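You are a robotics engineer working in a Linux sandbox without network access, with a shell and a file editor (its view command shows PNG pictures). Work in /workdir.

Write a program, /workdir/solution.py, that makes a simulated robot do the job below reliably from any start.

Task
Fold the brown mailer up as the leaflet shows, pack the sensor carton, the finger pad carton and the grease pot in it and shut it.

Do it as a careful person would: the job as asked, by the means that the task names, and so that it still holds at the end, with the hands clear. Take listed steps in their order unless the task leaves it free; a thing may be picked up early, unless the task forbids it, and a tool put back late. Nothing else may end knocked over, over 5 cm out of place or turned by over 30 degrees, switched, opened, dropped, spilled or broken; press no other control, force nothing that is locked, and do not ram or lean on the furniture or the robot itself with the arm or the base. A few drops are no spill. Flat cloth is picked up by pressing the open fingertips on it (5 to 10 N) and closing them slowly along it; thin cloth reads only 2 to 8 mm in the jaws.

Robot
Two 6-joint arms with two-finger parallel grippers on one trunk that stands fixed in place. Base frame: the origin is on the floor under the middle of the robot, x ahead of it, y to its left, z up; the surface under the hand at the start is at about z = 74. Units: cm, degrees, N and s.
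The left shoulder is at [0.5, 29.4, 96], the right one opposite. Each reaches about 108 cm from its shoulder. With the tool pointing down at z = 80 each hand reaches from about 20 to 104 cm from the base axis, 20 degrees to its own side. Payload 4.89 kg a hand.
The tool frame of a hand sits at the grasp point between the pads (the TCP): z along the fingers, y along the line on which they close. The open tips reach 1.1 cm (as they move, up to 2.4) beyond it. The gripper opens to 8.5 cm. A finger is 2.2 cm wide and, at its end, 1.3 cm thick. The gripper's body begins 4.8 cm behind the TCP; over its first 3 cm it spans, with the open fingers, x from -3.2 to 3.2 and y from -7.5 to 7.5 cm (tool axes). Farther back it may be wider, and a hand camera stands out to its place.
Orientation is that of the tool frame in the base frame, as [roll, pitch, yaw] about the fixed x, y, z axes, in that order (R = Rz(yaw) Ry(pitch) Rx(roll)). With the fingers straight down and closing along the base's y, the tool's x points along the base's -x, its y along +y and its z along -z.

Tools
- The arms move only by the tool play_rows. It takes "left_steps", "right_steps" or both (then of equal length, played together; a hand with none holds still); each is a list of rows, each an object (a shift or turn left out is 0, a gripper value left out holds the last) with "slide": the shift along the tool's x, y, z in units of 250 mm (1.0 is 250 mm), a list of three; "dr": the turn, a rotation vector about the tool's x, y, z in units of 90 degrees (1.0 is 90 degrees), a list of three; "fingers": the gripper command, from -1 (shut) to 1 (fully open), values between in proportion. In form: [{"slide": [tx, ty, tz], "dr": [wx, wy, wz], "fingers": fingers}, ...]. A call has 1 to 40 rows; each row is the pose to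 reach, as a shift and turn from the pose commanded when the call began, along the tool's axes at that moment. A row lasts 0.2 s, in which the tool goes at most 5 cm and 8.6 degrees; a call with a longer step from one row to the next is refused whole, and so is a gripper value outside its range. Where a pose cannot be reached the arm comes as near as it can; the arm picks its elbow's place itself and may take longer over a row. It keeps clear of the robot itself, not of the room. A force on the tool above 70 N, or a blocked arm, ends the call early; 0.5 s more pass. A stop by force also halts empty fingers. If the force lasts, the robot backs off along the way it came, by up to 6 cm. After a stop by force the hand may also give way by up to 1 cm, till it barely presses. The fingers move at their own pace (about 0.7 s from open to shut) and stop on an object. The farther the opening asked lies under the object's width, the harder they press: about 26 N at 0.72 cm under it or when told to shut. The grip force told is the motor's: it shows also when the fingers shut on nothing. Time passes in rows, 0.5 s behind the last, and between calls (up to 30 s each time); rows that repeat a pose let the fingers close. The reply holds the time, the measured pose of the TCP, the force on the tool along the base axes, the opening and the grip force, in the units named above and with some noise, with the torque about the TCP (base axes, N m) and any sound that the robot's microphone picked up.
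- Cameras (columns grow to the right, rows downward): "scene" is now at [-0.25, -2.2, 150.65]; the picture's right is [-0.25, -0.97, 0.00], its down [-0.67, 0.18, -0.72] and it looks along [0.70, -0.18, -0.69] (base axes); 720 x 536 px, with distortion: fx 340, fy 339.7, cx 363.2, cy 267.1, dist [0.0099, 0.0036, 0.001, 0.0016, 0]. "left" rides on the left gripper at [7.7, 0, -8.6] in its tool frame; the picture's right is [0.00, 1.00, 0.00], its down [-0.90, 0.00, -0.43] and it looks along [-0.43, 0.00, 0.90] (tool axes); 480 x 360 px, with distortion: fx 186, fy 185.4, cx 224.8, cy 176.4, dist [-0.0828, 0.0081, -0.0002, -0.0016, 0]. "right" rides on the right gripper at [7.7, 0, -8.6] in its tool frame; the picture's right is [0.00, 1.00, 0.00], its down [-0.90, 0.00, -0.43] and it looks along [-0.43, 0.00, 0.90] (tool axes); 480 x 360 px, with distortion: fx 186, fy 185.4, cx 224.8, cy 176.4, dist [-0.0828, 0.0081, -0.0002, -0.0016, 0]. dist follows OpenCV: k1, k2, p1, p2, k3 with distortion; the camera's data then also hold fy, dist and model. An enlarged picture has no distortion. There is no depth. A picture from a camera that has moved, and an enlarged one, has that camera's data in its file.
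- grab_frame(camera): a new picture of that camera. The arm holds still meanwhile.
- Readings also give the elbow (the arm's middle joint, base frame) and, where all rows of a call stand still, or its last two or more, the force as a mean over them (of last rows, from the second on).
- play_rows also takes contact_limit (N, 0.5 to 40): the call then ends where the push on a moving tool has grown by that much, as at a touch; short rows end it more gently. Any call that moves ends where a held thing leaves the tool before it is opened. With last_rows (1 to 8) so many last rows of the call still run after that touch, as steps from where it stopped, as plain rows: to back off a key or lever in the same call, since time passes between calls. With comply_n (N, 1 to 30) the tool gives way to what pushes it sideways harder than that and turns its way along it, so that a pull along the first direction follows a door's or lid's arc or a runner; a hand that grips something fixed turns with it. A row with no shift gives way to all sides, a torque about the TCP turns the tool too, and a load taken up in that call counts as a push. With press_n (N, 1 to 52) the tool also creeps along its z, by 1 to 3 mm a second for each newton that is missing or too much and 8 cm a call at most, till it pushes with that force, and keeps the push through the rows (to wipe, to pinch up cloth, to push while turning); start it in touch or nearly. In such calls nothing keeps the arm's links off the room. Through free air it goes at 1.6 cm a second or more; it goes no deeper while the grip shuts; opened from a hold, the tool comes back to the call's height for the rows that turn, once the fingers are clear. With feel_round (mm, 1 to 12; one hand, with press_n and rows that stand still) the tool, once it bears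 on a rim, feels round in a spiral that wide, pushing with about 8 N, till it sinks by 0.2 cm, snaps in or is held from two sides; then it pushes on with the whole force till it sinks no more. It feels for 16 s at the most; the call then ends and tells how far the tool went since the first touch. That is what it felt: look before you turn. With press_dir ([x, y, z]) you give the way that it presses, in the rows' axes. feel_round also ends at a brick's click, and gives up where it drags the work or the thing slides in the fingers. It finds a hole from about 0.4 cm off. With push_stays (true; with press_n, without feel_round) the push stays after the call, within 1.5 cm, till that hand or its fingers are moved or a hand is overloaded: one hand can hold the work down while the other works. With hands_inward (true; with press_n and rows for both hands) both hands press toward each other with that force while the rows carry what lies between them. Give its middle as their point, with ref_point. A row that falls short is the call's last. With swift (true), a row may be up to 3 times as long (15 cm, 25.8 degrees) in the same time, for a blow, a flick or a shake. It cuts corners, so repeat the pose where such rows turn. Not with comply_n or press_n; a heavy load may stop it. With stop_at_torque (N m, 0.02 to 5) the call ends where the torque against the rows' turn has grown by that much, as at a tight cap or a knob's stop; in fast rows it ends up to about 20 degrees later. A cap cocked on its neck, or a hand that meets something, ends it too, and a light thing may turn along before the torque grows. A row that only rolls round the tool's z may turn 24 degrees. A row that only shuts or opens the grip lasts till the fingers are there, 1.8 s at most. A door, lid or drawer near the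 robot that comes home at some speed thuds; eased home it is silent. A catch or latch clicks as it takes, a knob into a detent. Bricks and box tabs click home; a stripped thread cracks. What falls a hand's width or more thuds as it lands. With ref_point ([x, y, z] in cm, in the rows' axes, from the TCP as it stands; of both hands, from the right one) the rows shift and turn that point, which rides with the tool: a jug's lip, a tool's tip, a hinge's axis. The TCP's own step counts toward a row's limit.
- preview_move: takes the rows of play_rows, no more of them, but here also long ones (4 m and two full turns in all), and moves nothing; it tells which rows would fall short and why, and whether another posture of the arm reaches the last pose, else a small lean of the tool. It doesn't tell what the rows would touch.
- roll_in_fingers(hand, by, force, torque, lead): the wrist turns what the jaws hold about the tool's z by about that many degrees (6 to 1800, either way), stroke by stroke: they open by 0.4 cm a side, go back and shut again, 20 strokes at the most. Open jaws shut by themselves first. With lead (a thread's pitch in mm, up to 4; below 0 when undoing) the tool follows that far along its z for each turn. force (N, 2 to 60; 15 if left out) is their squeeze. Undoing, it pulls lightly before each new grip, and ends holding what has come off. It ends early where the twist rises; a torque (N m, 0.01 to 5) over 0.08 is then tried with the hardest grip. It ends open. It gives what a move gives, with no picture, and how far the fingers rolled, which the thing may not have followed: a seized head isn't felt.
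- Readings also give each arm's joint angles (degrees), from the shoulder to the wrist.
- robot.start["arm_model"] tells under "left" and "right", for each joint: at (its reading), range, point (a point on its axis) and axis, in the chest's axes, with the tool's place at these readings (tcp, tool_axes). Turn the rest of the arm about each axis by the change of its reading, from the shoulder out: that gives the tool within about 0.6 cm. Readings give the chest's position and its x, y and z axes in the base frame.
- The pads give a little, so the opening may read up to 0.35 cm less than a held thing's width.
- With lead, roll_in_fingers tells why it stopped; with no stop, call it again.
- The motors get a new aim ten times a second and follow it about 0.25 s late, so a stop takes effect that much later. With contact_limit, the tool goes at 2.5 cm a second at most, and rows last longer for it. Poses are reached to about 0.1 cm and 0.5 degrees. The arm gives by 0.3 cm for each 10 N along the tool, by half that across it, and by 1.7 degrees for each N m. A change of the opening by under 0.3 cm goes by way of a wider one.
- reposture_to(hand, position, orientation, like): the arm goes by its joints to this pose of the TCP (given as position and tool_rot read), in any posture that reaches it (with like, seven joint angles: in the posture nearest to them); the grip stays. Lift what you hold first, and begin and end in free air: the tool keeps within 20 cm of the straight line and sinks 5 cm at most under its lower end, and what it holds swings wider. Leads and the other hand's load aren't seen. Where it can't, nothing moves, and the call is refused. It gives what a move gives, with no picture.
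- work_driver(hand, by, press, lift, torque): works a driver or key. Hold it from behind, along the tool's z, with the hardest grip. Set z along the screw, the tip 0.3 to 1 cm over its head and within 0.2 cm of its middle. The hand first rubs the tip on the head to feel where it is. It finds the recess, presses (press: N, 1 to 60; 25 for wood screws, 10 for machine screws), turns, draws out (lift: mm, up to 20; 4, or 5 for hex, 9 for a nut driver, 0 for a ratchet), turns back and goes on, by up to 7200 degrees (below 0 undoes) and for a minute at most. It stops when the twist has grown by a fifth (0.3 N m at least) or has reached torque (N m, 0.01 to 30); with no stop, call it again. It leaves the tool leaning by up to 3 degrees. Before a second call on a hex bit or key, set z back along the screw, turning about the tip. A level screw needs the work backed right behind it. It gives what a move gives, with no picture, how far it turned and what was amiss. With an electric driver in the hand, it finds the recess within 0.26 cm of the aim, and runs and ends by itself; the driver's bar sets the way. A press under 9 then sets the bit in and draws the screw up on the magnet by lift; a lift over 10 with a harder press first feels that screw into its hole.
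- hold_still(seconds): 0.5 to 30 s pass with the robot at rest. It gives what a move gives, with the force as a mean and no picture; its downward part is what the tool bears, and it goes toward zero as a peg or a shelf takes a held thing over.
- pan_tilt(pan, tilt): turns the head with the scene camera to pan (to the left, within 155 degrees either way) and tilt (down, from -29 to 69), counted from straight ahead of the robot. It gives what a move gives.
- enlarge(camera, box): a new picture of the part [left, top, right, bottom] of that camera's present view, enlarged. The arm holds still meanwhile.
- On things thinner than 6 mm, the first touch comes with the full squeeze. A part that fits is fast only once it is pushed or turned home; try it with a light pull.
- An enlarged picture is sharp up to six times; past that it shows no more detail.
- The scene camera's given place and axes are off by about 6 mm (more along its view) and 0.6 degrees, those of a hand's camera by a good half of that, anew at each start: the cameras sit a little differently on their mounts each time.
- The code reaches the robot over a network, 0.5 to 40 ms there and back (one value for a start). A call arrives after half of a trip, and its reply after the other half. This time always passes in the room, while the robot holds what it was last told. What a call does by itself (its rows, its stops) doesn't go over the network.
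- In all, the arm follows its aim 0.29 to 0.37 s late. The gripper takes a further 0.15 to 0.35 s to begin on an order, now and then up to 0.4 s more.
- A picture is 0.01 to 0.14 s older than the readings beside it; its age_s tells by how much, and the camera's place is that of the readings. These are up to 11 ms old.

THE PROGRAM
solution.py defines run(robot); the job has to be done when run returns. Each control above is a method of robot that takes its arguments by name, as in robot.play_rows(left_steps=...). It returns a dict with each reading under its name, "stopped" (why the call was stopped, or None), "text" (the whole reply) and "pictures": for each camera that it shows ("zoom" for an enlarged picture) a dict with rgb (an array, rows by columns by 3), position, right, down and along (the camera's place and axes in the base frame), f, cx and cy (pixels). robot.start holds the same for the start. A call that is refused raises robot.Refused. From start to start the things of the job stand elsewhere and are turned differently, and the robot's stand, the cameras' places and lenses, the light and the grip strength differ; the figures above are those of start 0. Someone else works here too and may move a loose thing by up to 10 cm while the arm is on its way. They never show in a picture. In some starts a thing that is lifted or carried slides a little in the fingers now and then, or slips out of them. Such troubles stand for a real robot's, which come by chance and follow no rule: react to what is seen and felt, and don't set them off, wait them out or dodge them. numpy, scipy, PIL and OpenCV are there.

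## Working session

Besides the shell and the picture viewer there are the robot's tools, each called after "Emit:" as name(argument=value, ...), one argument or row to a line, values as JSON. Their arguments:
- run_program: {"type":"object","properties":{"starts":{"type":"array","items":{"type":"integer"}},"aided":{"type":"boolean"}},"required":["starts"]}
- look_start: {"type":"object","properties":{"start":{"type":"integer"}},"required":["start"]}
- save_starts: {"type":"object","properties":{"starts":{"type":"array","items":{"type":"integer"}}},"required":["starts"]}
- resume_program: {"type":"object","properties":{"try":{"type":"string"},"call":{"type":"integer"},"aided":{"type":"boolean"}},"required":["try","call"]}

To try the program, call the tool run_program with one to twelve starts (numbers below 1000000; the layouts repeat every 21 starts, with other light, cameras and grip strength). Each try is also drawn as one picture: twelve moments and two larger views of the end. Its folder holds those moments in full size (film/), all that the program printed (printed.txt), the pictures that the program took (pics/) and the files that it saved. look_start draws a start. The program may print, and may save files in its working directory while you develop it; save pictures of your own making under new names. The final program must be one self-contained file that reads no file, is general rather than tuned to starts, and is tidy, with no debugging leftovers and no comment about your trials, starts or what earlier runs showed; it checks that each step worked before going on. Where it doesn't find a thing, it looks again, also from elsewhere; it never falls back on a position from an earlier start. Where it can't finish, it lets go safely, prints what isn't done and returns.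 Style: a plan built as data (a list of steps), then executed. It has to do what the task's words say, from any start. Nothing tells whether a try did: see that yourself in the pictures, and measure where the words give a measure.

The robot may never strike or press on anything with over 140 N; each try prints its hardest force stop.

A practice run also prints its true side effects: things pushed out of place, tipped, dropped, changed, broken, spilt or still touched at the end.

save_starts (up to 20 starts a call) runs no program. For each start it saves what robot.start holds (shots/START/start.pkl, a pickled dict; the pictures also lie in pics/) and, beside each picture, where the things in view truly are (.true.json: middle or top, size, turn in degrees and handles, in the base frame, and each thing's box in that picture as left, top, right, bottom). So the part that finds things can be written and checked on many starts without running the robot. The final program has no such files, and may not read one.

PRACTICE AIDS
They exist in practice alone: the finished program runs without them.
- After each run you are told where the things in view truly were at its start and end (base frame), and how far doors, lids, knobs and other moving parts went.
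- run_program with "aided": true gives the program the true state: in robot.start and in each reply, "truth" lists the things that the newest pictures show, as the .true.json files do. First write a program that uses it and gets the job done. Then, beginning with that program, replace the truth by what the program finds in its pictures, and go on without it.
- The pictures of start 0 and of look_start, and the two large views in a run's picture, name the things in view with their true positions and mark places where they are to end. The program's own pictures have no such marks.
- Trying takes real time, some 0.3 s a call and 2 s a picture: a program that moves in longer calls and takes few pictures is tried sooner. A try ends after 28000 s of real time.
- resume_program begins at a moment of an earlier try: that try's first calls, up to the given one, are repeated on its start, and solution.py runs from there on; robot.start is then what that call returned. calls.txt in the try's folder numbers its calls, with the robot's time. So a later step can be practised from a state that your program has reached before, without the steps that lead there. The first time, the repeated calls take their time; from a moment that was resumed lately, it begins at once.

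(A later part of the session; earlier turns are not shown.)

```bash
cd /workdir/src && ls && wc -l *.py && cat g_run.py && cat t9.py
```

```text
a_geom.py
b_poses.py
c_eyes.py
d_rig.py
e1.py
e2.py
e_plans.py
f_job.py
g_run.py
t1.py
t10.py
t11.py
t12.py
t13.py
t14.py
t15.py
t16.py
t17.py
t18.py
t19.py
t2.py
t20.py
t21.py
t22.py
t23.py
t24.py
t25.py
t26.py
t27.py
t28.py
t29.py
t3.py
t30.py
t31.py
t32.py
t33.py
t4.py
t5.py
t6.py
t7.py
t8.py
t9.py
t_common.py
x_debug.py
   265 a_geom.py
   131 b_poses.py
   321 c_eyes.py
   203 d_rig.py
    16 e1.py
     8 e2.py
   157 e_plans.py
   866 f_job.py
    61 g_run.py
    11 t1.py
    11 t10.py
     6 t11.py
     9 t12.py
    15 t13.py
    13 t14.py
    13 t15.py
    20 t16.py
    18 t17.py
    14 t18.py
    13 t19.py
    16 t2.py
    17 t20.py
     5 t21.py
     7 t22.py
    11 t23.py
     5 t24.py
    16 t25.py
     9 t26.py
    12 t27.py
     7 t28.py
     4 t29.py
     9 t3.py
     7 t30.py
     5 t31.py
     8 t32.py
     6 t33.py
    17 t4.py
     7 t5.py
    15 t6.py
    43 t7.py
    10 t8.py
    72 t9.py
    31 t_common.py
   109 x_debug.py
  2619 total


# ---------------------------------------------------------------------------------------------------------- the plan

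Step = namedtuple('Step', 'name action arguments creases check', defaults=[(), {}, Job.expect])
PLAN = [
    Step('find the mailer and the items', Job.survey),
    Step('slide the blank to where both hands reach it', Job.arrange),
    Step('bring the far items near', Job.bring_near),
    Step('check the cameras against the blank', Job.calibrate),
    Step('raise the back wall', Job.raise_back_wall, (), {'back wall': 88, 'lid': -38}),
    Step('raise the front wall', Job.raise_front_wall, (), {'front wall': 90}),
    Step('fold the right ears in', Job.fold_ears, (RIGHT,), {'right front ear': 90, 'right back ear': 90}),
    Step('fold the left ears in', Job.fold_ears, (LEFT,), {'left front ear': 90, 'left back ear': 90}),
    Step('raise and crease the left side wall', Job.crease_side_wall, (LEFT,)),
    Step('lock the left side wall', Job.lock_side_wall, (LEFT,), {'left outer wall': 90}),
    Step('raise and crease the right side wall', Job.crease_side_wall, (RIGHT,)),
    Step('lock the right side wall', Job.lock_side_wall, (RIGHT,), {'right outer wall': 90}),
    Step('see that both side walls hold', Job.check_side_walls),
    Step('pack the sensor carton at the right end', Job.pack, (SENSOR, 2.4, 6.1)),
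    Step('pack the finger pad carton at the left end', Job.pack, (FINGER_PADS, -2.4, -6.3)),
    Step('pack the grease pot between them', Job.pack, (POT, -.2)),
    Step('draw the items together', Job.gather),
    Step("fold the lid's wings and tuck flap", Job.fold_lid_flaps, (),
         {'lid': -22, 'tuck flap': 64, 'left lid wing': 88, 'right lid wing': 88}),
    Step('shut the lid', Job.shut_lid, (), LID_SHUT, Job.expect_shut),
    Step('square the front wall', Job.square_front, (), LID_SHUT, Job.expect_shut),
]


def perform(job, step):
    """Does a step and checks its creases, with a fresh look and another go after trouble; gives whether it worked."""
    for attempt in range(TRIES + 1):
        try:
            if attempt:
                job.recover(step.creases)
            step.action(job, *step.arguments)
            if step.creases:
                step.check(job, step.creases)
            return True
        except Trouble as trouble:
            failed(job, trouble)  #D
            print(f'Trying to {step.name}: {trouble}.')
    return False


def run(robot):
    robot.start.setdefault('pictures', {})  #D
    job = Job(robot)
    for index, step in enumerate(PLAN):
        if skip(job, index, step): continue  #D
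        if not perform(job, step):
            print('Not done:', '; '.join(each.name for each in PLAN[index:]))
            break
    else:
        print('The mailer is folded, packed and shut.')
    try:
        job.withdraw()
    except Trouble as trouble:
        print(f'The hands could not go all the way back: {trouble}.')
    ended(job)  #D
exec(open('/workdir/src/g_run.py').read())
def note(*a): pass
show=noted=seen=sighted=ended=note; feel=[]
def unsafe(rig, paths):
    poses = dict(rig.aims); g = 99
    for k in range(max(map(len, paths.values()))):
        poses.update({side: path[k] for side, path in paths.items() if k < len(path)}); g = min(g, gap(*(arm_balls(s, p) for s, p in poses.items())))
    print('  UNSAFE gap', round(g, 1), [(s, round(min(posture(s, p).spare for p in v), 1), round(max(abs(posture(s, p).roll) for p in v))) for s, v in paths.items()])
class Fake:
    class Refused(Exception): pass
    def __init__(me,s):
        me.start=pickle.load(open(f'/workdir/shots/{s}/start.pkl','rb')); me.r=dict(me.start,text='',stopped=None); me.held=None; me.n=0
    def play_rows(me,**k):
        me.r=dict(me.r,stopped=None,text='click'); me.n+=1
        for sd,h in NAMES.items():
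            rows=k.get(h+'_steps')
            if not rows: continue
            assert len(rows)<=40
            P=read_pose(me.r,sd); a=np.zeros(3); Q=Rotation.identity()
            for row in rows:
                q=Rotation.from_rotvec(np.array(row['dr'])*np.pi/2)
                assert np.linalg.norm(np.array(row['slide'])-a)*25<=5.001,'long'; assert (Q.inv()*q).magnitude()<=np.radians(8.601)
                a=np.array(row['slide']); Q=q
                if 'fingers' in row: me.r[h+'_opening']=(row['fingers']+1)*4.25
            if k.get('contact_limit')==3.: a=a*.4; me.r['stopped']='touch'
            p=P.p+P.R@(a*25); me.r[h+'_position']=p.tolist(); me.r[h+'_tool_rot']=(Rotation.from_matrix(P.R)*Q).as_euler('xyz',degrees=True).tolist()
            me.r[h+'_wrist_force']=[0,0,k.get('press_n',0)]
            o=me.r[h+'_opening']
            if me.held and me.held[0]==sd:
                _,it,loc,dy=me.held; N=read_pose(me.r,sd)
                if o>it.width+.3: me.held=None
                else: me.r[h+'_opening']=it.width
                me.items[it]=Frame(*(N.p+N.R@loc)[:2],74.,heading(N.R[:,1])+dy)
            elif o<.1 and P.opening>4:
                for it,f in me.items.items():
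                    if math.dist(f[:2],p[:2])<3.5 and p[2]<78: me.held=(sd,it,P.R.T@(f.origin-p),f.yaw-heading(P.R[:,1])); me.r[h+'_opening']=it.width
        return me.r
    def hold_still(me,**k): return me.r
class J(Job):
    def find_mailer(self,*a,**k): pass
    def expect(self,a): self.folds.update(a)
    def calibrate(self):
        self.travel({-self.near: aside(-self.near).shifted([-self.near * 12, 0, 6])}, 20); self.travel({self.near: tip_at([self.near*2,6,22],attitude((self.near,0)))},14); self.stand_back()
    def pinch(self,side,poses,speed=4.5,hold=3): self.move(side,poses,speed,hold=hold)
    def force(self,side): return np.array([side*5.,0,5]) if self.step.startswith('raise and') else np.array([0,5.*(1 if 'back' in self.step else -1),0])
    def sight(self,item,*a):
        f=self.rig.robot.items[item]
        if getattr(self,'pushing',0):
            self.k=getattr(self,'k',0)+1
            f=self.rig.robot.items[item]=Frame(*self.frame.point([5.5*(1 if item is SENSOR else -1),.4,0]),self.frame.yaw)
        self.table.items[item]=f; return True
    def push_aside(self,*a): self.pushing=1; Job.push_aside(self,*a); self.pushing=0
    def picture(self,c): pass
    def find_blank(self,s): pass
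    def has_sprung(self,s): return False
    def park(self,item,taken):
        a=self.table.items[item]; r=Job.park(self,item,taken); print(f' park{self.idx}:{item.name[0]}{math.dist(a[:2],self.table.items[item][:2]):.0f}',end=''); return r
fit_mailer=lambda v,f,folds,**k:(f,folds,1.)
Rig.grab=lambda self,c:None
card_map=card_cover=lambda *a:0
crease_evidence=lambda *a:a[-1]
import traceback
for s in [int(a) for a in sys.argv[1:]] or STARTS[:21]:
    V=start_views(s); T=truth(s); m=T['brown mailer']; F=Frame(*m['centre'][:2],74.,m['yaw']); t0=time.time()
    items={it:Frame(*T[it.name]['centre'][:2],74.,T[it.name]['yaw']) for it in ITEMS}
    fake=Fake(s); fake.items=dict(items); job=J(fake); job.go_home(*NAMES); job.frame=F; job.near=near_side(F); job.table=Table(map_table(V,F),items); job.goal=choose_work_frame(job.table,F)
    print(s,end='')
    for job.idx,step in list(enumerate(PLAN))[1:]:
        job.step=step.name
        try: getattr(job,step.action.__name__)(*step.arguments); getattr(job,step.check.__name__)(step.creases)
        except Trouble as t: print('  TROUBLE',step.name,t,[f.name for f in traceback.extract_tb(t.__traceback__)][1:]); break
    print(' calls',fake.n,f'{time.time()-t0:.0f}s',flush=True)
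```

```bash
cd /workdir/src && cat f_job.py
```

```text
# ----------------------------------------------------------------------------------------------------------- the job

TRIES = 3
GOOD_FIT, FAIR_FIT = .68, .45
STRICTNESS = {'ear': (.7, .1), 'wing': (0., .7)}  # the least evidence for a crease, and how far another angle may lead
WHOLE_MAILER = np.array([(u, v, z) for u in (-23, 23) for v, z in ((-13, 0), (24, 0), (12, 18))], float)
SIDE_WALL_SPRUNG = {'outer wall': 51, 'wall top': 48, 'inner wall': 64}
CLEAR_OF_FLAPS = np.array([(-7.1, -3.2), (7.1, 5.1)])  # the corners of the floor that the lid's flaps do not sweep
LID_CREASES = ('back wall', 'lid', 'tuck flap')
RISING_LID = ((0, 0, 0), (0, 0, 45), (0, 0, 90), (32, 57, -8), (90, -36, 20))  # where these three may come to rest
CLOSING_LID = ((86, -36, 20), (88, -10, 20), (88, -20, 64), (88, 20, 64), (88, 54, 64), (90, 90, 90))
LID_SHUT = {'back wall': 90, 'lid': 90, 'tuck flap': 90}
LID_STANDING = {'back wall': 88, 'lid': -38, 'tuck flap': 20, 'left back ear': -41, 'right back ear': -41}


def cube(centre, half):
    return np.asarray(centre[:3]) + np.array(list(itertools.product((-half, half), (-half, half), (0, 3))))


def is_inside(place):
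    """Whether a point of the mailer's frame lies over its floor."""
    return abs(place[0]) < 8 and abs(place[1]) < 4.6


class Job:
    """What is known of the mailer and the items, and the steps that change it."""

    def __init__(self, robot):
        self.rig = Rig(robot)
        self.frame = self.goal = self.table = self.view = None
        self.near, self.folds, self.grasps = RIGHT, {}, {}

    # Moves in the mailer's frame

    def move(self, side, poses, speed=4.5, spin=8., hold=0):
        stopped = self.rig.move(side, [self.frame.place(pose) for pose in poses], speed, spin, hold)
        if stopped:
            raise Trouble(stopped)

    def travel(self, goals, height):
        goals = {side: within_reach(side, self.frame.place(pose), .5) for side, pose in goals.items()}
        self.rig.travel(goals, self.frame.z + height)

    def force(self, side):
        return self.rig.force(side) @ self.frame.axes

    def pinch(self, side, poses, speed=4.5, hold=3):
        """Moves through poses that shut the fingers on the card."""
        self.move(side, poses, speed, hold=hold)
        show(self, 'pinched')  #D
        if not self.rig.is_gripping(side):
            raise Trouble('the fingers missed the card')

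    def hold_down(self, side, pose, height, force=42., preload=(0, 0, 0)):
        """Leaves a hand pressing on the card, and makes sure that the mailer is still where it was."""
        if not self.rig.is_pressing(side):
            self.travel({side: pose.shifted(UP * 1.3)}, height)
            self.rig.touch(side)
        self.rig.press(side, force, self.frame.axes @ preload)
        if not (self.is_in_place(self.rig.grab(NAMES[side])) or self.is_in_place(self.picture('scene'))):
            raise Trouble('the mailer has been moved')

    def hold_rim(self, side, overhang=0.):
        self.hold_down(side, rim_holder(side, overhang), 9, 22.)

    def let_go(self):
        for side in NAMES:
            if self.rig.is_pressing(side):
                self.rig.let_go(side)

    def stand_back(self, height=9.):
        self.let_go()
        self.travel({side: aside(side) for side in NAMES}, height)

    def go_home(self, *sides):
        goals = {side: home(side) for side in sides}
        away = {side: goal for side, goal in goals.items() if np.linalg.norm(self.rig.aims[side].p - goal.p) > 1}
        if away:
            self.rig.travel(away, TABLE_HEIGHT + 22)

    def withdraw(self):
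        """Puts a held item back, lets go of the card, and takes both hands up and away."""
        rig = self.rig
        for side in NAMES:
            rig.sync(side)
            if side in self.grasps:
                grasp = self.grasps.pop(side)
                if np.linalg.norm(grasp.p - rig.aims[side].p) > 1:
                    rig.travel({side: grasp.shifted(UP * 2.8)}, TABLE_HEIGHT + 19)
                    rig.move(side, [grasp], .4, contact_limit=4.)
            opening = rig.pose(side).opening
            rig.aims[side] = rig.aims[side]._replace(opening=opening)
            if opening > .1 and not rig.is_pressing(side):
                rig.move(side, [rig.aims[side]._replace(opening=min(opening + 2.5, 8.5))], hold=4)
        for side in sorted(NAMES, key=lambda each: (rig.is_pressing(each), -rig.aims[each].opening)):
            if rig.aims[side].tip[2] < TABLE_HEIGHT + 18:
                rig.move(side, [rig.aims[side].backed(5)], 1.)
        self.go_home(*NAMES)

    def recover(self, creases):
        """Gets ready for another go at a step: looks afresh at the mailer and at the step's creases."""
        self.withdraw()
        if self.table is None:
            return
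        self.find_mailer()
        if 'lid' in creases:
            self.recognise_lid(CLOSING_LID if 'tuck flap' in creases else RISING_LID)
        for crease in creases:
            if crease not in LID_CREASES:
                self.remeasure(crease)
        self.find_mailer(list(creases))
        if all(abs(angle) < 15 for angle in self.folds.values()):
            self.arrange()
        self.stand_back(20)

    # Looking

    def survey(self):
        """Finds the flat blank, the free part of the table and the items."""
        rig = self.rig
        views = [rig.view(camera, picture) for camera, picture in rig.lenses.items()]
        self.go_home(*NAMES)
        views += [rig.grab(name) for name in NAMES.values()]
        for bearing in (0, 40, -40, None):
            frame = search_mailer(views, {}, Frame(70, 0, TABLE_HEIGHT, 0), 120, 180)
            fits = [fit_mailer([view], frame, {}) for view in views]
            if max(fit[2] for fit in fits) > .8:
                break
            if bearing is None:
                raise Trouble('the flat mailer is nowhere to be seen')
            views.append(rig.face([70 * cos(bearing), 70 * sin(bearing), TABLE_HEIGHT]))
        self.frame = max(fits, key=lambda fit: fit[2])[0]
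        self.near = near_side(self.frame)
        rig.face([64, (self.frame.y - 22 * self.near) / 2, self.frame.z])
        views.append(rig.zoom('scene', cube(self.frame, 36)))
        top = map_table(views, self.frame)
        bare, region = top & ~footprint(self.frame, {}), distance_to(top) < 6
        sightings = {item: max((find_item(view, item, bare, self.frame.z, region) for view in views),
                               key=lambda sighting: sighting[0]) for item in ITEMS}
        self.table = Table(top, {item: frame for item, (fit, frame) in sightings.items() if fit > GOOD_FIT})
        for item in ITEMS:
            if item not in self.table.items:
                self.look_for(item)
                self.table = Table(top, self.table.items)
        self.goal = choose_work_frame(self.table, self.frame)
        note('survey', self.goal, [round(float(s[0]), 2) for s in sightings.values()])  #D
        show(self, 'survey')  #D

    def picture(self, camera):
        return self.rig.zoom(camera, self.frame.point(WHOLE_MAILER))

    def is_in_place(self, view):
        frame, _, support = fit_mailer([view], self.frame, self.folds, reaches=(.8, .5, .3))
        show(self, f'held {support:.2f} {math.dist(frame[:2], self.frame[:2]):.2f}')  #D
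        return support > .45 and math.dist(frame[:2], self.frame[:2]) < 1.2

    def find_mailer(self, loose=(), camera='scene'):
        """Measures where the mailer is, and the angles of some creases; searches round about if it has been moved."""
        self.view = self.picture(camera)
        frame, folds, support = fit_mailer([self.view], self.frame, self.folds, loose)
        for enough, radius, spin in ((.6, 14, 44), (.45, 40, 180)):
            if support < enough:
                wide = self.rig.zoom('scene', cube(self.frame, 22 + radius))
                start = search_mailer([wide], self.folds, self.frame, radius, spin)
                frame, folds, support = max(fit_mailer([wide], start, self.folds, loose), (frame, folds, support),
                                            key=lambda fit: fit[2])
        if support < .4:
            raise Trouble('the mailer does not look as it should')
        self.frame, self.folds = frame, folds
        show(self, f'found {support:.2f} ' + ' '.join(f'{folds[n]:.0f}' for n in loose))  #D

    def find_blank(self, side):
        """Measures where the flat blank is with the camera of a hand over it, which errs less than the head's."""
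        self.find_mailer(camera=NAMES[side])
        frame, _, support = fit_mailer([self.view], search_mailer([self.view], {}, self.frame, 5, 4), {})
        if support > .4:
            self.frame = frame
        show(self, f'found again {support:.2f}')  #D

    def evidence(self, crease):
        """How well the last view of the mailer bears out each angle of a crease."""
        angles = range(0 if PANELS[crease].parent == 'floor' else -50, 121, 5)
        return {angle: crease_evidence(self.view, self.frame, self.folds, crease, angle) for angle in angles}

    def remeasure(self, crease):
        """Takes the angle of a crease that the last view's lines speak for, unless its silhouette is against it."""
        evidence = self.evidence(crease)

        def merit(angle):
            support = fit_mailer([self.view], self.frame, {**self.folds, crease: angle}, reaches=(.4,))[2]
            return evidence[angle] + 15 * support

        believed = min(evidence, key=lambda angle: abs(angle - self.folds.get(crease, 0.)))
        self.folds[crease] = max(believed, *sorted(evidence, key=evidence.get)[-6:], key=merit)

    def recognise_lid(self, postures):
        """Takes that posture of the back wall, the lid and the tuck flap which the last view speaks for."""
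        card = card_map(self.view, self.table.bare, self.frame)
        fits = [fit_mailer([self.view], self.frame, {**self.folds, **dict(zip(LID_CREASES, angles))}, LID_CREASES)
                for angles in postures]
        note('   lid', *[f'{card_cover(self.view, card, *fit[:2]):.0f}/{fit[2]:.2f}' for fit in fits])  #D
        self.folds = max(fits, key=lambda fit: card_cover(self.view, card, *fit[:2]) + 90 * fit[2])[1]

    def expect(self, angles):
        """Checks by sight that creases stand at their angles."""
        self.folds.update(angles)
        self.find_mailer(list(angles))
        for crease, wanted in angles.items():
            evidence = self.evidence(crease)
            score = max(evidence[angle] for angle in evidence if abs(angle - wanted) <= 18)
            note(f'   ex {crease} {max(evidence, key=evidence.get)} ' + '%.1f/%.1f' % tuple(max(s for a, s in evidence.items() if (abs(a - wanted) > 18) == far) for far in (False, True)))  #D
            least, slack = STRICTNESS.get(crease.split()[-1], (.7, .7))
            if score < max(least, max(evidence.values()) - slack):
                raise Trouble(f'the {crease} is not seen where it should stand')

    def calibrate(self):
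        """Works out how the cameras really sit, from several views of the flat blank."""
        near, views = self.near, []
        self.travel({-near: aside(-near).shifted([-near * 12, 0, 6])}, 20)
        for u, v, z, camera in ((2, 6, 22, (near, 0)), (12, 2, 14, FRONT), (4, 6, 22, (-near, -.2))):
            self.travel({near: tip_at([near * u, v, z], attitude(camera))}, 14)
            self.rig.wait(.5)
            views.append(self.rig.grab(NAMES[near]))
        self.stand_back()
        views += [self.rig.grab(NAMES[-near]), self.picture('scene')]
        cameras, faces = list(self.rig.mounts), mailer_faces({})

        def model(values):
            trial = Frame(*values[:2], self.frame.z, values[2])
            return [trial.point(face) for face in faces], dict(zip(cameras, values[3:].reshape(-1, 6)))

        spread = np.concatenate([[2, 2, 5], *(np.full(6, .8 if camera == 'scene' else .4) for camera in cameras)])
        values, support = fit_outline(views, [view.tone for view in views], model,
                                      [self.frame.x, self.frame.y, self.frame.yaw, *np.zeros(18)], spread,
                                      (2., 1.5, 1., .6, .4, .3, .2, .2))
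        if support < .7:
            raise Trouble('the views of the blank do not agree')
        self.frame, self.rig.mounts = Frame(*values[:2], self.frame.z, values[2]), model(values)[1]
        show(self, f'calibrated {support:.2f} {np.round(values[3:], 2)}')  #D

    def sight(self, item, camera, centre, radius):
        """Looks for an item round a place, and notes where it is if it is seen."""
        view = self.rig.zoom(camera, cube(centre, radius + 4))
        bare = self.table.bare & (self.table.room > 2) & (distance_to(footprint(self.frame, self.folds)) > 2)
        region = (np.linalg.norm(GRID - centre[:2], axis=2) < radius) & (self.table.inside > -3)
        fit, frame = find_item(view, item, bare, self.frame.z, region)
        sighted(self, item, camera, fit, frame)  #D
        seen_well = fit > GOOD_FIT or fit > FAIR_FIT and (math.dist(frame[:2], centre[:2]) < 2
                                                          or is_inside(self.frame.local(frame.origin)))
        if seen_well:
            self.table.items[item] = frame
        return seen_well

    def look_for(self, item):
        """Finds an item with the head's camera, or else with a hand's, from one place after another."""
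        last = self.table.items.pop(item, None)
        self.go_home(*NAMES)
        if last and self.sight(item, 'scene', last, 15) or self.sight(item, 'scene', self.frame, 55):
            return
        spots = [self.frame.point([u, v, 0]) for u in (0, -30, 30, -52, 52) for v in (0, 22)]
        spots = [spot for spot in spots if on_grid(self.table.inside, [spot]) > -6]
        for spot in [last.origin, *spots] if last else spots:
            side = min(NAMES, key=lambda each: np.linalg.norm(spot - arm_base(each)))
            inward = unit((arm_base(side) - spot) * (1, 1, 0))
            pose = tip_at(spot + inward * 14 + UP * 26, attitude(inward, 20))
            if reachable(side, [pose]) and self.table.headroom(hand_balls(pose), self.frame.z) > 0:
                self.go_home(-side)
                self.rig.travel({side: pose}, self.frame.z + 26)
                if self.sight(item, NAMES[side], spot, 24):
                    return
        raise Trouble(f'the {item.name} is nowhere to be seen')

    def locate(self, item, side):
        """Looks for an item with the camera of a hand that is over it, and then everywhere; gives if it was there."""
        there = self.sight(item, NAMES[side], self.where(item), 12)
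        if not there:
            self.look_for(item)
        return there

    def where(self, item):
        if item not in self.table.items:
            self.look_for(item)
        return self.table.items[item]

    def place_of(self, item):
        return self.frame.local(self.where(item).origin)

    # Handling the items
< truncated lines 290-577 >
    def crease_side_wall(self, side):
        """Raises a side wall by its inner half and breaks the two creases of its top."""
        rig, out = self.rig, (side, 0)

        def finger(point):
            return outer_pad(side, point, 5, 5.)

        def on_inner(outer, inner, along=5.6, opening=0., up=.35):
            point = np.array([side * 9.08, -.5, CARD / 2]) + along * spoke(out, outer) + up * spoke(out, inner)
            return outer_pad(side, point, 90 - inner, opening)

        self.hold_down(-side, floor_holder(-side), 8, preload=(side * 4, 0, 0))
        self.travel({side: beyond_tab(side)}, 9)
        pivot = self.crease_flap(side, (side * 14.52, 0), out, 5.53, out)
        self.travel({side: finger(np.array([side * 20.8, -2.5, 2.]))}, 5)
        self.lift_flap(side, pivot - (0, 2.5, 0), out, 5.33, finger)
        self.move(side, [on_inner(0, 58, 5.7, 5, 3.6), on_inner(0, 66, 5.7, 4, 2.8)], .8, hold=1)
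        self.pinch(side, [on_inner(0, 66, 5.6, 3, 1.8)] + [on_inner(0, 66, 5.5, opening, 1.2) for opening in (2, 1, 0)],
                   .8, 4)
        up = ((15, 72), (30, 82), (45, 90), (60, 96), (75, 101), (86, 104))
        self.move(side, [on_inner(*angles) for angles in up], .8, hold=2)
        rig.wait(5)
        show(self, 'up')  #D
        self.pinch(side, [on_inner(outer, 106) for outer in (72, 58, 44)], .8, 1)
        touched = None
        for along in np.arange(5.4, 2.7, -.2):
            self.move(side, [on_inner(44, 106, along)], .5, hold=2)
            push, at = self.force(side) @ spoke(out, 44), self.frame.local(rig.pose(side).p) @ spoke(out, 44)
            if touched is None and push > 4:
                touched = at
            feel.append(f'{(touched or at) - at:.2f}/{push:.0f}')  #D
            if push > 40 or touched is not None and touched - at > np.interp(push, [18, 28], [.55, .75]):
                break
        note('   push', *feel); feel.clear()  #D
        if touched is None:
            raise Trouble('the side wall gave no resistance')
        rig.wait(4)
        show(self, f'compressed {along:.1f}')  #D
        self.move(side, [on_inner(47, 106, 5.2), on_inner(47, 106, 5.2, 3)], .5, hold=3)
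        self.move(side, [on_inner(47, 106, 5.2, 3, 7)], 2., hold=1)
        self.folds.update({f'{NAMES[side]} {name}': angle
                           for name, angle in (('outer wall', 45), ('wall top', 58), ('inner wall', -8))})
        rig.clicked = False
        show(self, 'off')  #D

    def roll_side_wall(self, side):
        """Rolls a creased side wall over the ears between the fingers and works its tab into the floor's slot.

        The tab rides on the floor till it drops in, so the fingers rise as they shut and then draw the wall down.
        """
        rig = self.rig
        self.travel({side: astride_wall(side, 3.4, 45, 4.5, 9)}, 11)
        self.move(side, [astride_wall(side, 3.4, 45, 4.5)], .8, hold=2)
        show(self, 'V')  #D
        for stage in ((3.2, 30, 4.3), (3., 15, 4.), (2.2, 0, 3.6), (1.2, 0, 3.2), (1., 0, 2.2)):
            self.move(side, [astride_wall(side, *stage)], .6, 5., hold=1)
        show(self, 'astride')  #D
        closing = [astride_wall(side, 1.3, 0, 1.6), astride_wall(side, 1.6, 0, 1.1), round_wall(side, 1.9, .7),
                   round_wall(side, 2.2, 0.)]
        self.move(side, closing, .15, hold=3)
        show(self, f'shut o{rig.pose(side).opening:.2f}')  #D
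        if not rig.clicked:
            self.move(side, [round_wall(side, 1.2, 0.)], .15, hold=2)
            show(self, f'down o{rig.pose(side).opening:.2f}')  #D
        self.move(side, [round_wall(side, 2., 3.)], .3, hold=3)
        self.move(side, [round_wall(side, 7., 3.)], 2.)
        show(self, 'open')  #D
        if not rig.clicked:
            self.move(side, [tip_at([side * 8.2, 0, 6.4], attitude(FRONT))], hold=4)
            self.move(side, [tip_at([side * 8.2, 0, 4.75], attitude(FRONT))], .2, hold=3)
            show(self, 'top')  #D

    def has_sprung(self, side):
        """Whether the last view of the mailer shows a side wall as it stands when its tab is free."""
        sprung = {f'{NAMES[side]} {name}': angle for name, angle in SIDE_WALL_SPRUNG.items()}
        return crease_evidence(self.view, self.frame, {**self.folds, **sprung}, *next(iter(sprung.items()))) > 2.5

    def lock_side_wall(self, side):
        """Rolls a side wall in till its tab clicks. A tab may also ease home unheard; then the wall stays upright."""
        rig = self.rig
        rig.clicked = rig.clicked and not self.has_sprung(side)
        for _ in range(TRIES):
            if not rig.clicked:
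                self.hold_down(-side, floor_holder(-side), 8, 22.)
                self.roll_side_wall(side)
        self.folds.update({f'{NAMES[side]} {name}': 90 for name in SIDE_WALL_SPRUNG})
        self.stand_back()
        if not rig.clicked:
            self.find_mailer()
            if self.has_sprung(side):
                raise Trouble("the side wall's tab does not hold")

    def check_side_walls(self):
        for side in filter(self.has_sprung, NAMES):
            self.lock_side_wall(side)
            self.expect({f'{NAMES[side]} outer wall': 90})
        self.folds.update(zip(LID_CREASES, CLOSING_LID[0]))

    # Packing

    def pack(self, item, u, end=None):
        """Puts an item in at u and, to make room for the fingers that bring the next, drags it on to an end."""
        self.put_in(item, u)
        self.stand_back(14)
        self.find_mailer()
        if end is None:
            self.see_inside(item, self.near)
        else:
            self.drag(item, (end, .4))

    def put_in(self, item, u):
        """Puts an item on the mailer's floor at u."""
        for tolerance in (1.5, 1.5, 1.5, 2., 2.5, 3., 3.5, 4., 4.):
            place = self.place_of(item)
            show(self, f'at {np.round(place[:2], 1)}')  #D
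            if math.dist(place[:2], (u, .4)) < tolerance:
                return
            side = self.pick(item, upright=True)
            if side is None and is_inside(self.place_of(item)):
                return
            if side is None:
                self.park(item, distance_to(footprint(self.frame, self.folds)) < 4)
                continue
            start = self.rig.aims[side]
            rise, round_end = start.p[2] - self.frame.z + CARD + .05, math.copysign(22, self.place_of(item)[0])
            end, before, corner = (self.frame.place(Pose(np.array([*spot, rise]), attitude(FRONT), 0.))
                                   for spot in ((u, .4), (u, -11), (round_end, -9)))
            way = [start.shifted(UP * 6.6), None] if is_inside(self.place_of(item)) else (
                self.clear_way(side, start, before, 6.6, [corner]))
            if way is None:
                raise Trouble(f'there is no way to carry the {item.name}')
            self.carry(side, item, way[:-1] + [end.shifted(UP * 6.6), end])
        raise Trouble(f'the {item.name} does not stay in the mailer')

    def drag(self, item, goal):
        """Drags a packed item to a place under the fingertips of that end's hand; the other one holds the mailer."""
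        rig, side = self.rig, RIGHT if goal[0] > 0 else LEFT
        for force in (7., 7., 10., 14., None):
            self.see_inside(item, side)
            place = self.place_of(item)[:2]
            show(self, f'drag {np.round(place, 1)} to {np.round(goal, 1)}')  #D
            if math.dist(place, goal) < .5:
                break
            if force is None:
                raise Trouble(f'the {item.name} does not slide')
            self.hold_rim(-side, .4)
            over = tip_at([place[0] - side * 1.1, place[1], 4.9], attitude(FRONT))
            self.move(side, [over.raised(9)], hold=4)
            self.move(side, [over], 2.5, hold=1)
            rig.touch(side, 3.6)
            show(self, f'touched {self.frame.local(rig.pose(side).tip)[2]:.2f}')  #D
            options = rig.pressing(side, force)
            rig.move(side, [rig.aims[side]], hold=3, **options)
            rig.move(side, [rig.aims[side].shifted(self.frame.axes[:, :2] @ (goal - place))], .4, hold=3, **options)
            show(self, 'dragged')  #D
            rig.let_go(side)
        self.stand_back(14)

    def see_inside(self, item, side):
        """Makes sure, with the camera of a hand over the mailer, that an item lies in it."""
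        lookout = tip_at([side * 2, 1, 13], attitude(FRONT), 8.5)
        for _ in range(TRIES):
            if np.linalg.norm(self.rig.aims[side].p - self.frame.point(lookout.p)) > .5:
                self.travel({side: lookout}, 13)
            there = self.locate(item, side)
            if not is_inside(self.place_of(item)):
                break
            if there:
                return
            self.go_home(-side)
        raise Trouble(f'the {item.name} is not seen in the mailer')

    def gather(self):
        """Sees that all items lie in the mailer, and draws them clear of where the lid's flaps come down."""
        for item in ITEMS:
            self.see_inside(item, self.near)
            show(self, f'lies {np.round(self.place_of(item)[:2], 1)}')  #D
        self.stand_back(14)
        for item in ITEMS:
            askew = 0. if item.round else self.where(item).yaw - self.frame.yaw
            half = abs(turn(UP, askew)[:2, :2]) @ (item.width / 2, item.length / 2)
            place = self.place_of(item)[:2]
            goal = np.clip(place, CLEAR_OF_FLAPS[0] + half, CLEAR_OF_FLAPS[1] - half)
            if math.dist(place, goal) > .5:
                self.drag(item, goal)

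    # Shutting

    def hand_over(self, side):
        """This hand takes the upright lid from the other one."""
        ready = on_lid(side, 3.)
        self.move(side, [ready.backed(8).shifted([side * 6, 0, 0]), ready.backed(7.5), ready], 2., hold=1)
        self.pinch(side, [on_lid(side)], hold=4)
        self.move(-side, [on_lid(-side, 3.)], hold=3)
        self.move(-side, [on_lid(-side, 3.).backed(7.5), on_lid(-side).backed(8).shifted([-side * 10, 0, 0])], 2.)

    def bend_wing(self, side):
        first, last = behind_wing(side, 0), behind_wing(side, 75)
        self.rig.move(side, [self.rig.aims[side].raised(self.frame.z + 10)], 3.)
        self.move(side, [first.shifted([side * du, dv, dz]) for du, dv, dz in ((5, -3, 2), (3.5, 1, 0), (0, 1, 0))], 3.,
                  hold=1)
        self.move(side, [behind_wing(side, angle) for angle in [*range(0, 136, 15), 151]], .8, hold=1)
        self.rig.wait(8)
        show(self, 'wing over')  #D
        self.move(side, [behind_wing(side, angle) for angle in (135, 115, 95)] + [last, last.shifted([side * 6, -2, 2])],
                  1.5, hold=1)

    def fold_lid_flaps(self):
        """Holds the lid upright with one hand while the other bends a wing, then bends the tuck flap."""
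        side = self.near
        self.find_mailer()
        self.hold_rim(-side, .4)
        self.take_lid(side, 3., on_lid(side))
        self.let_go()
        for each in (-side, side):
            self.bend_wing(each)
            self.hand_over(each)
        self.folds.update({'lid': 0, 'tuck flap': 0, 'left lid wing': 88, 'right lid wing': 88})
        self.hold_rim(-side, .5)
        self.move(side, [on_lid(side, .9)], hold=2)
        self.move(side, [on_tuck(side, 90, 0, .9)], .8, 5., hold=1)
        self.pinch(side, [on_tuck(side, 90, 0)])
        self.move(side, [on_tuck(side, 90 - 5 * k, 12 * k) for k in range(1, 11)], 1.5, hold=1)
        self.rig.wait(6)
        show(self, 'tuck over')  #D
        self.move(side, [on_tuck(side, 40 + 6 * k, 120 - 10 * k) for k in range(1, 6)], 1.5, hold=1)
        self.move(side, [on_tuck(side, 70, 70, 4.)], hold=3)
        self.move(side, [on_tuck(side, 70, 70, 4.).backed(6.2)], 1.5, hold=1)
        self.travel({side: aside(side)}, 22)
        self.let_go()

    def shut_lid(self):
        """Swings the lid down, squeezes the tuck flap so that it passes inside the front wall, and presses it home."""
        side, start = self.near, min(self.folds['back wall'] + self.folds['lid'], 140)

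        def behind(lid, opening=8.4):
            return behind_lid(side, lid, np.interp(lid, [60, 110], [1.2, 3.]),
                              np.interp(lid, [110, 125, 143], [-5, -12, -20]), opening)

        def ease(poses, speed, spin, hold):
            self.move(side, poses, speed, spin, hold)
            show(self, 'shutting')  #D
            if np.linalg.norm(self.force(side)) > 8:
                raise Trouble('the lid has caught on something')

        self.hold_rim(-side)
        self.travel({side: behind(start).shifted(spoke((0, 1), start - 90) * 1.5)}, 22)
        ease([behind(lid) for lid in np.linspace(start, max(start, 125), 9)], 1.5, 8., 1)
        ease([behind(143)], 1., 8., 1)
        ease([behind(143, opening) for opening in (7.5, 6.5, 5.7, 5.2)], 1., 8., 3)
        for lid, tuck, down in ((143, 64, 3.2), (143, 80, 2.9), (143, 98, 2.6), (144, 116, 2.3), (152, 116, 2.2),
                                (160, 114, 1.9), (165, 109, 1.7)):
            ease([across_corner(side, lid, tuck, 3., down)], .4, 4., 2)
        for lid, lean in ((167, 20), (171, 5), (176, -8), (180, -10)):
            ease([behind_lid(side, lid, 2.5, lean, 4.5)], .5, 5., 2)
        self.rig.wait(8)
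        self.rig.let_go(side)
        self.stand_back(12)

    def expect_shut(self, angles):
        """Looks at the lid from one side, since the head sees a lid that is ajar within the outline of a shut one."""
        self.folds.update(angles)
        self.find_mailer()
        side = max(NAMES, key=lambda each: on_grid(self.table.room, [self.frame.point([-each * 22, 0, 0])]))
        self.travel({side: tip_at([side * 13, 2, 13], attitude(FRONT, 25, [side, 0]))}, 14)
        view = self.rig.grab(NAMES[side])
        self.stand_back(14)
        card = card_map(view, self.table.bare, self.frame)
        covers = {lid: card_cover(view, card, self.frame, {**self.folds, 'lid': lid}) for lid in range(30, 91, 5)}
        frame = fit_mailer([view], self.frame, self.folds)[0]
        ajar, shut = (crease_evidence(view, frame, self.folds, 'lid', lid) for lid in (78, 86))
        note('   covers', side, *[f'{c:.0f}' for c in covers.values()], f'lines {ajar:.1f} {shut:.1f}')  #D
        if max(covers.values()) > covers[90] + 12 or ajar > shut - 1:
            raise Trouble('the lid does not stay down')

    def square_front(self):
        """Pushes the front wall upright again, which the tuck flap has bent outward on its way in."""
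        side = self.near
        self.hold_rim(-side)
        ready, home_in = (pushing(np.array([side * 3, v, 3.8]), (0, -1, 0), attitude(FRONT)) for v in (-7., -5.))
        self.travel({side: ready}, 9)
        show(self, 'ready')  #D
        self.rig.move(side, [self.frame.place(home_in)], .15, hold=8)
        show(self, 'squared')  #D
        self.rig.wait(3)
        self.move(side, [ready], .5, hold=1)
        show(self, 'off')  #D
        self.stand_back(12)
```

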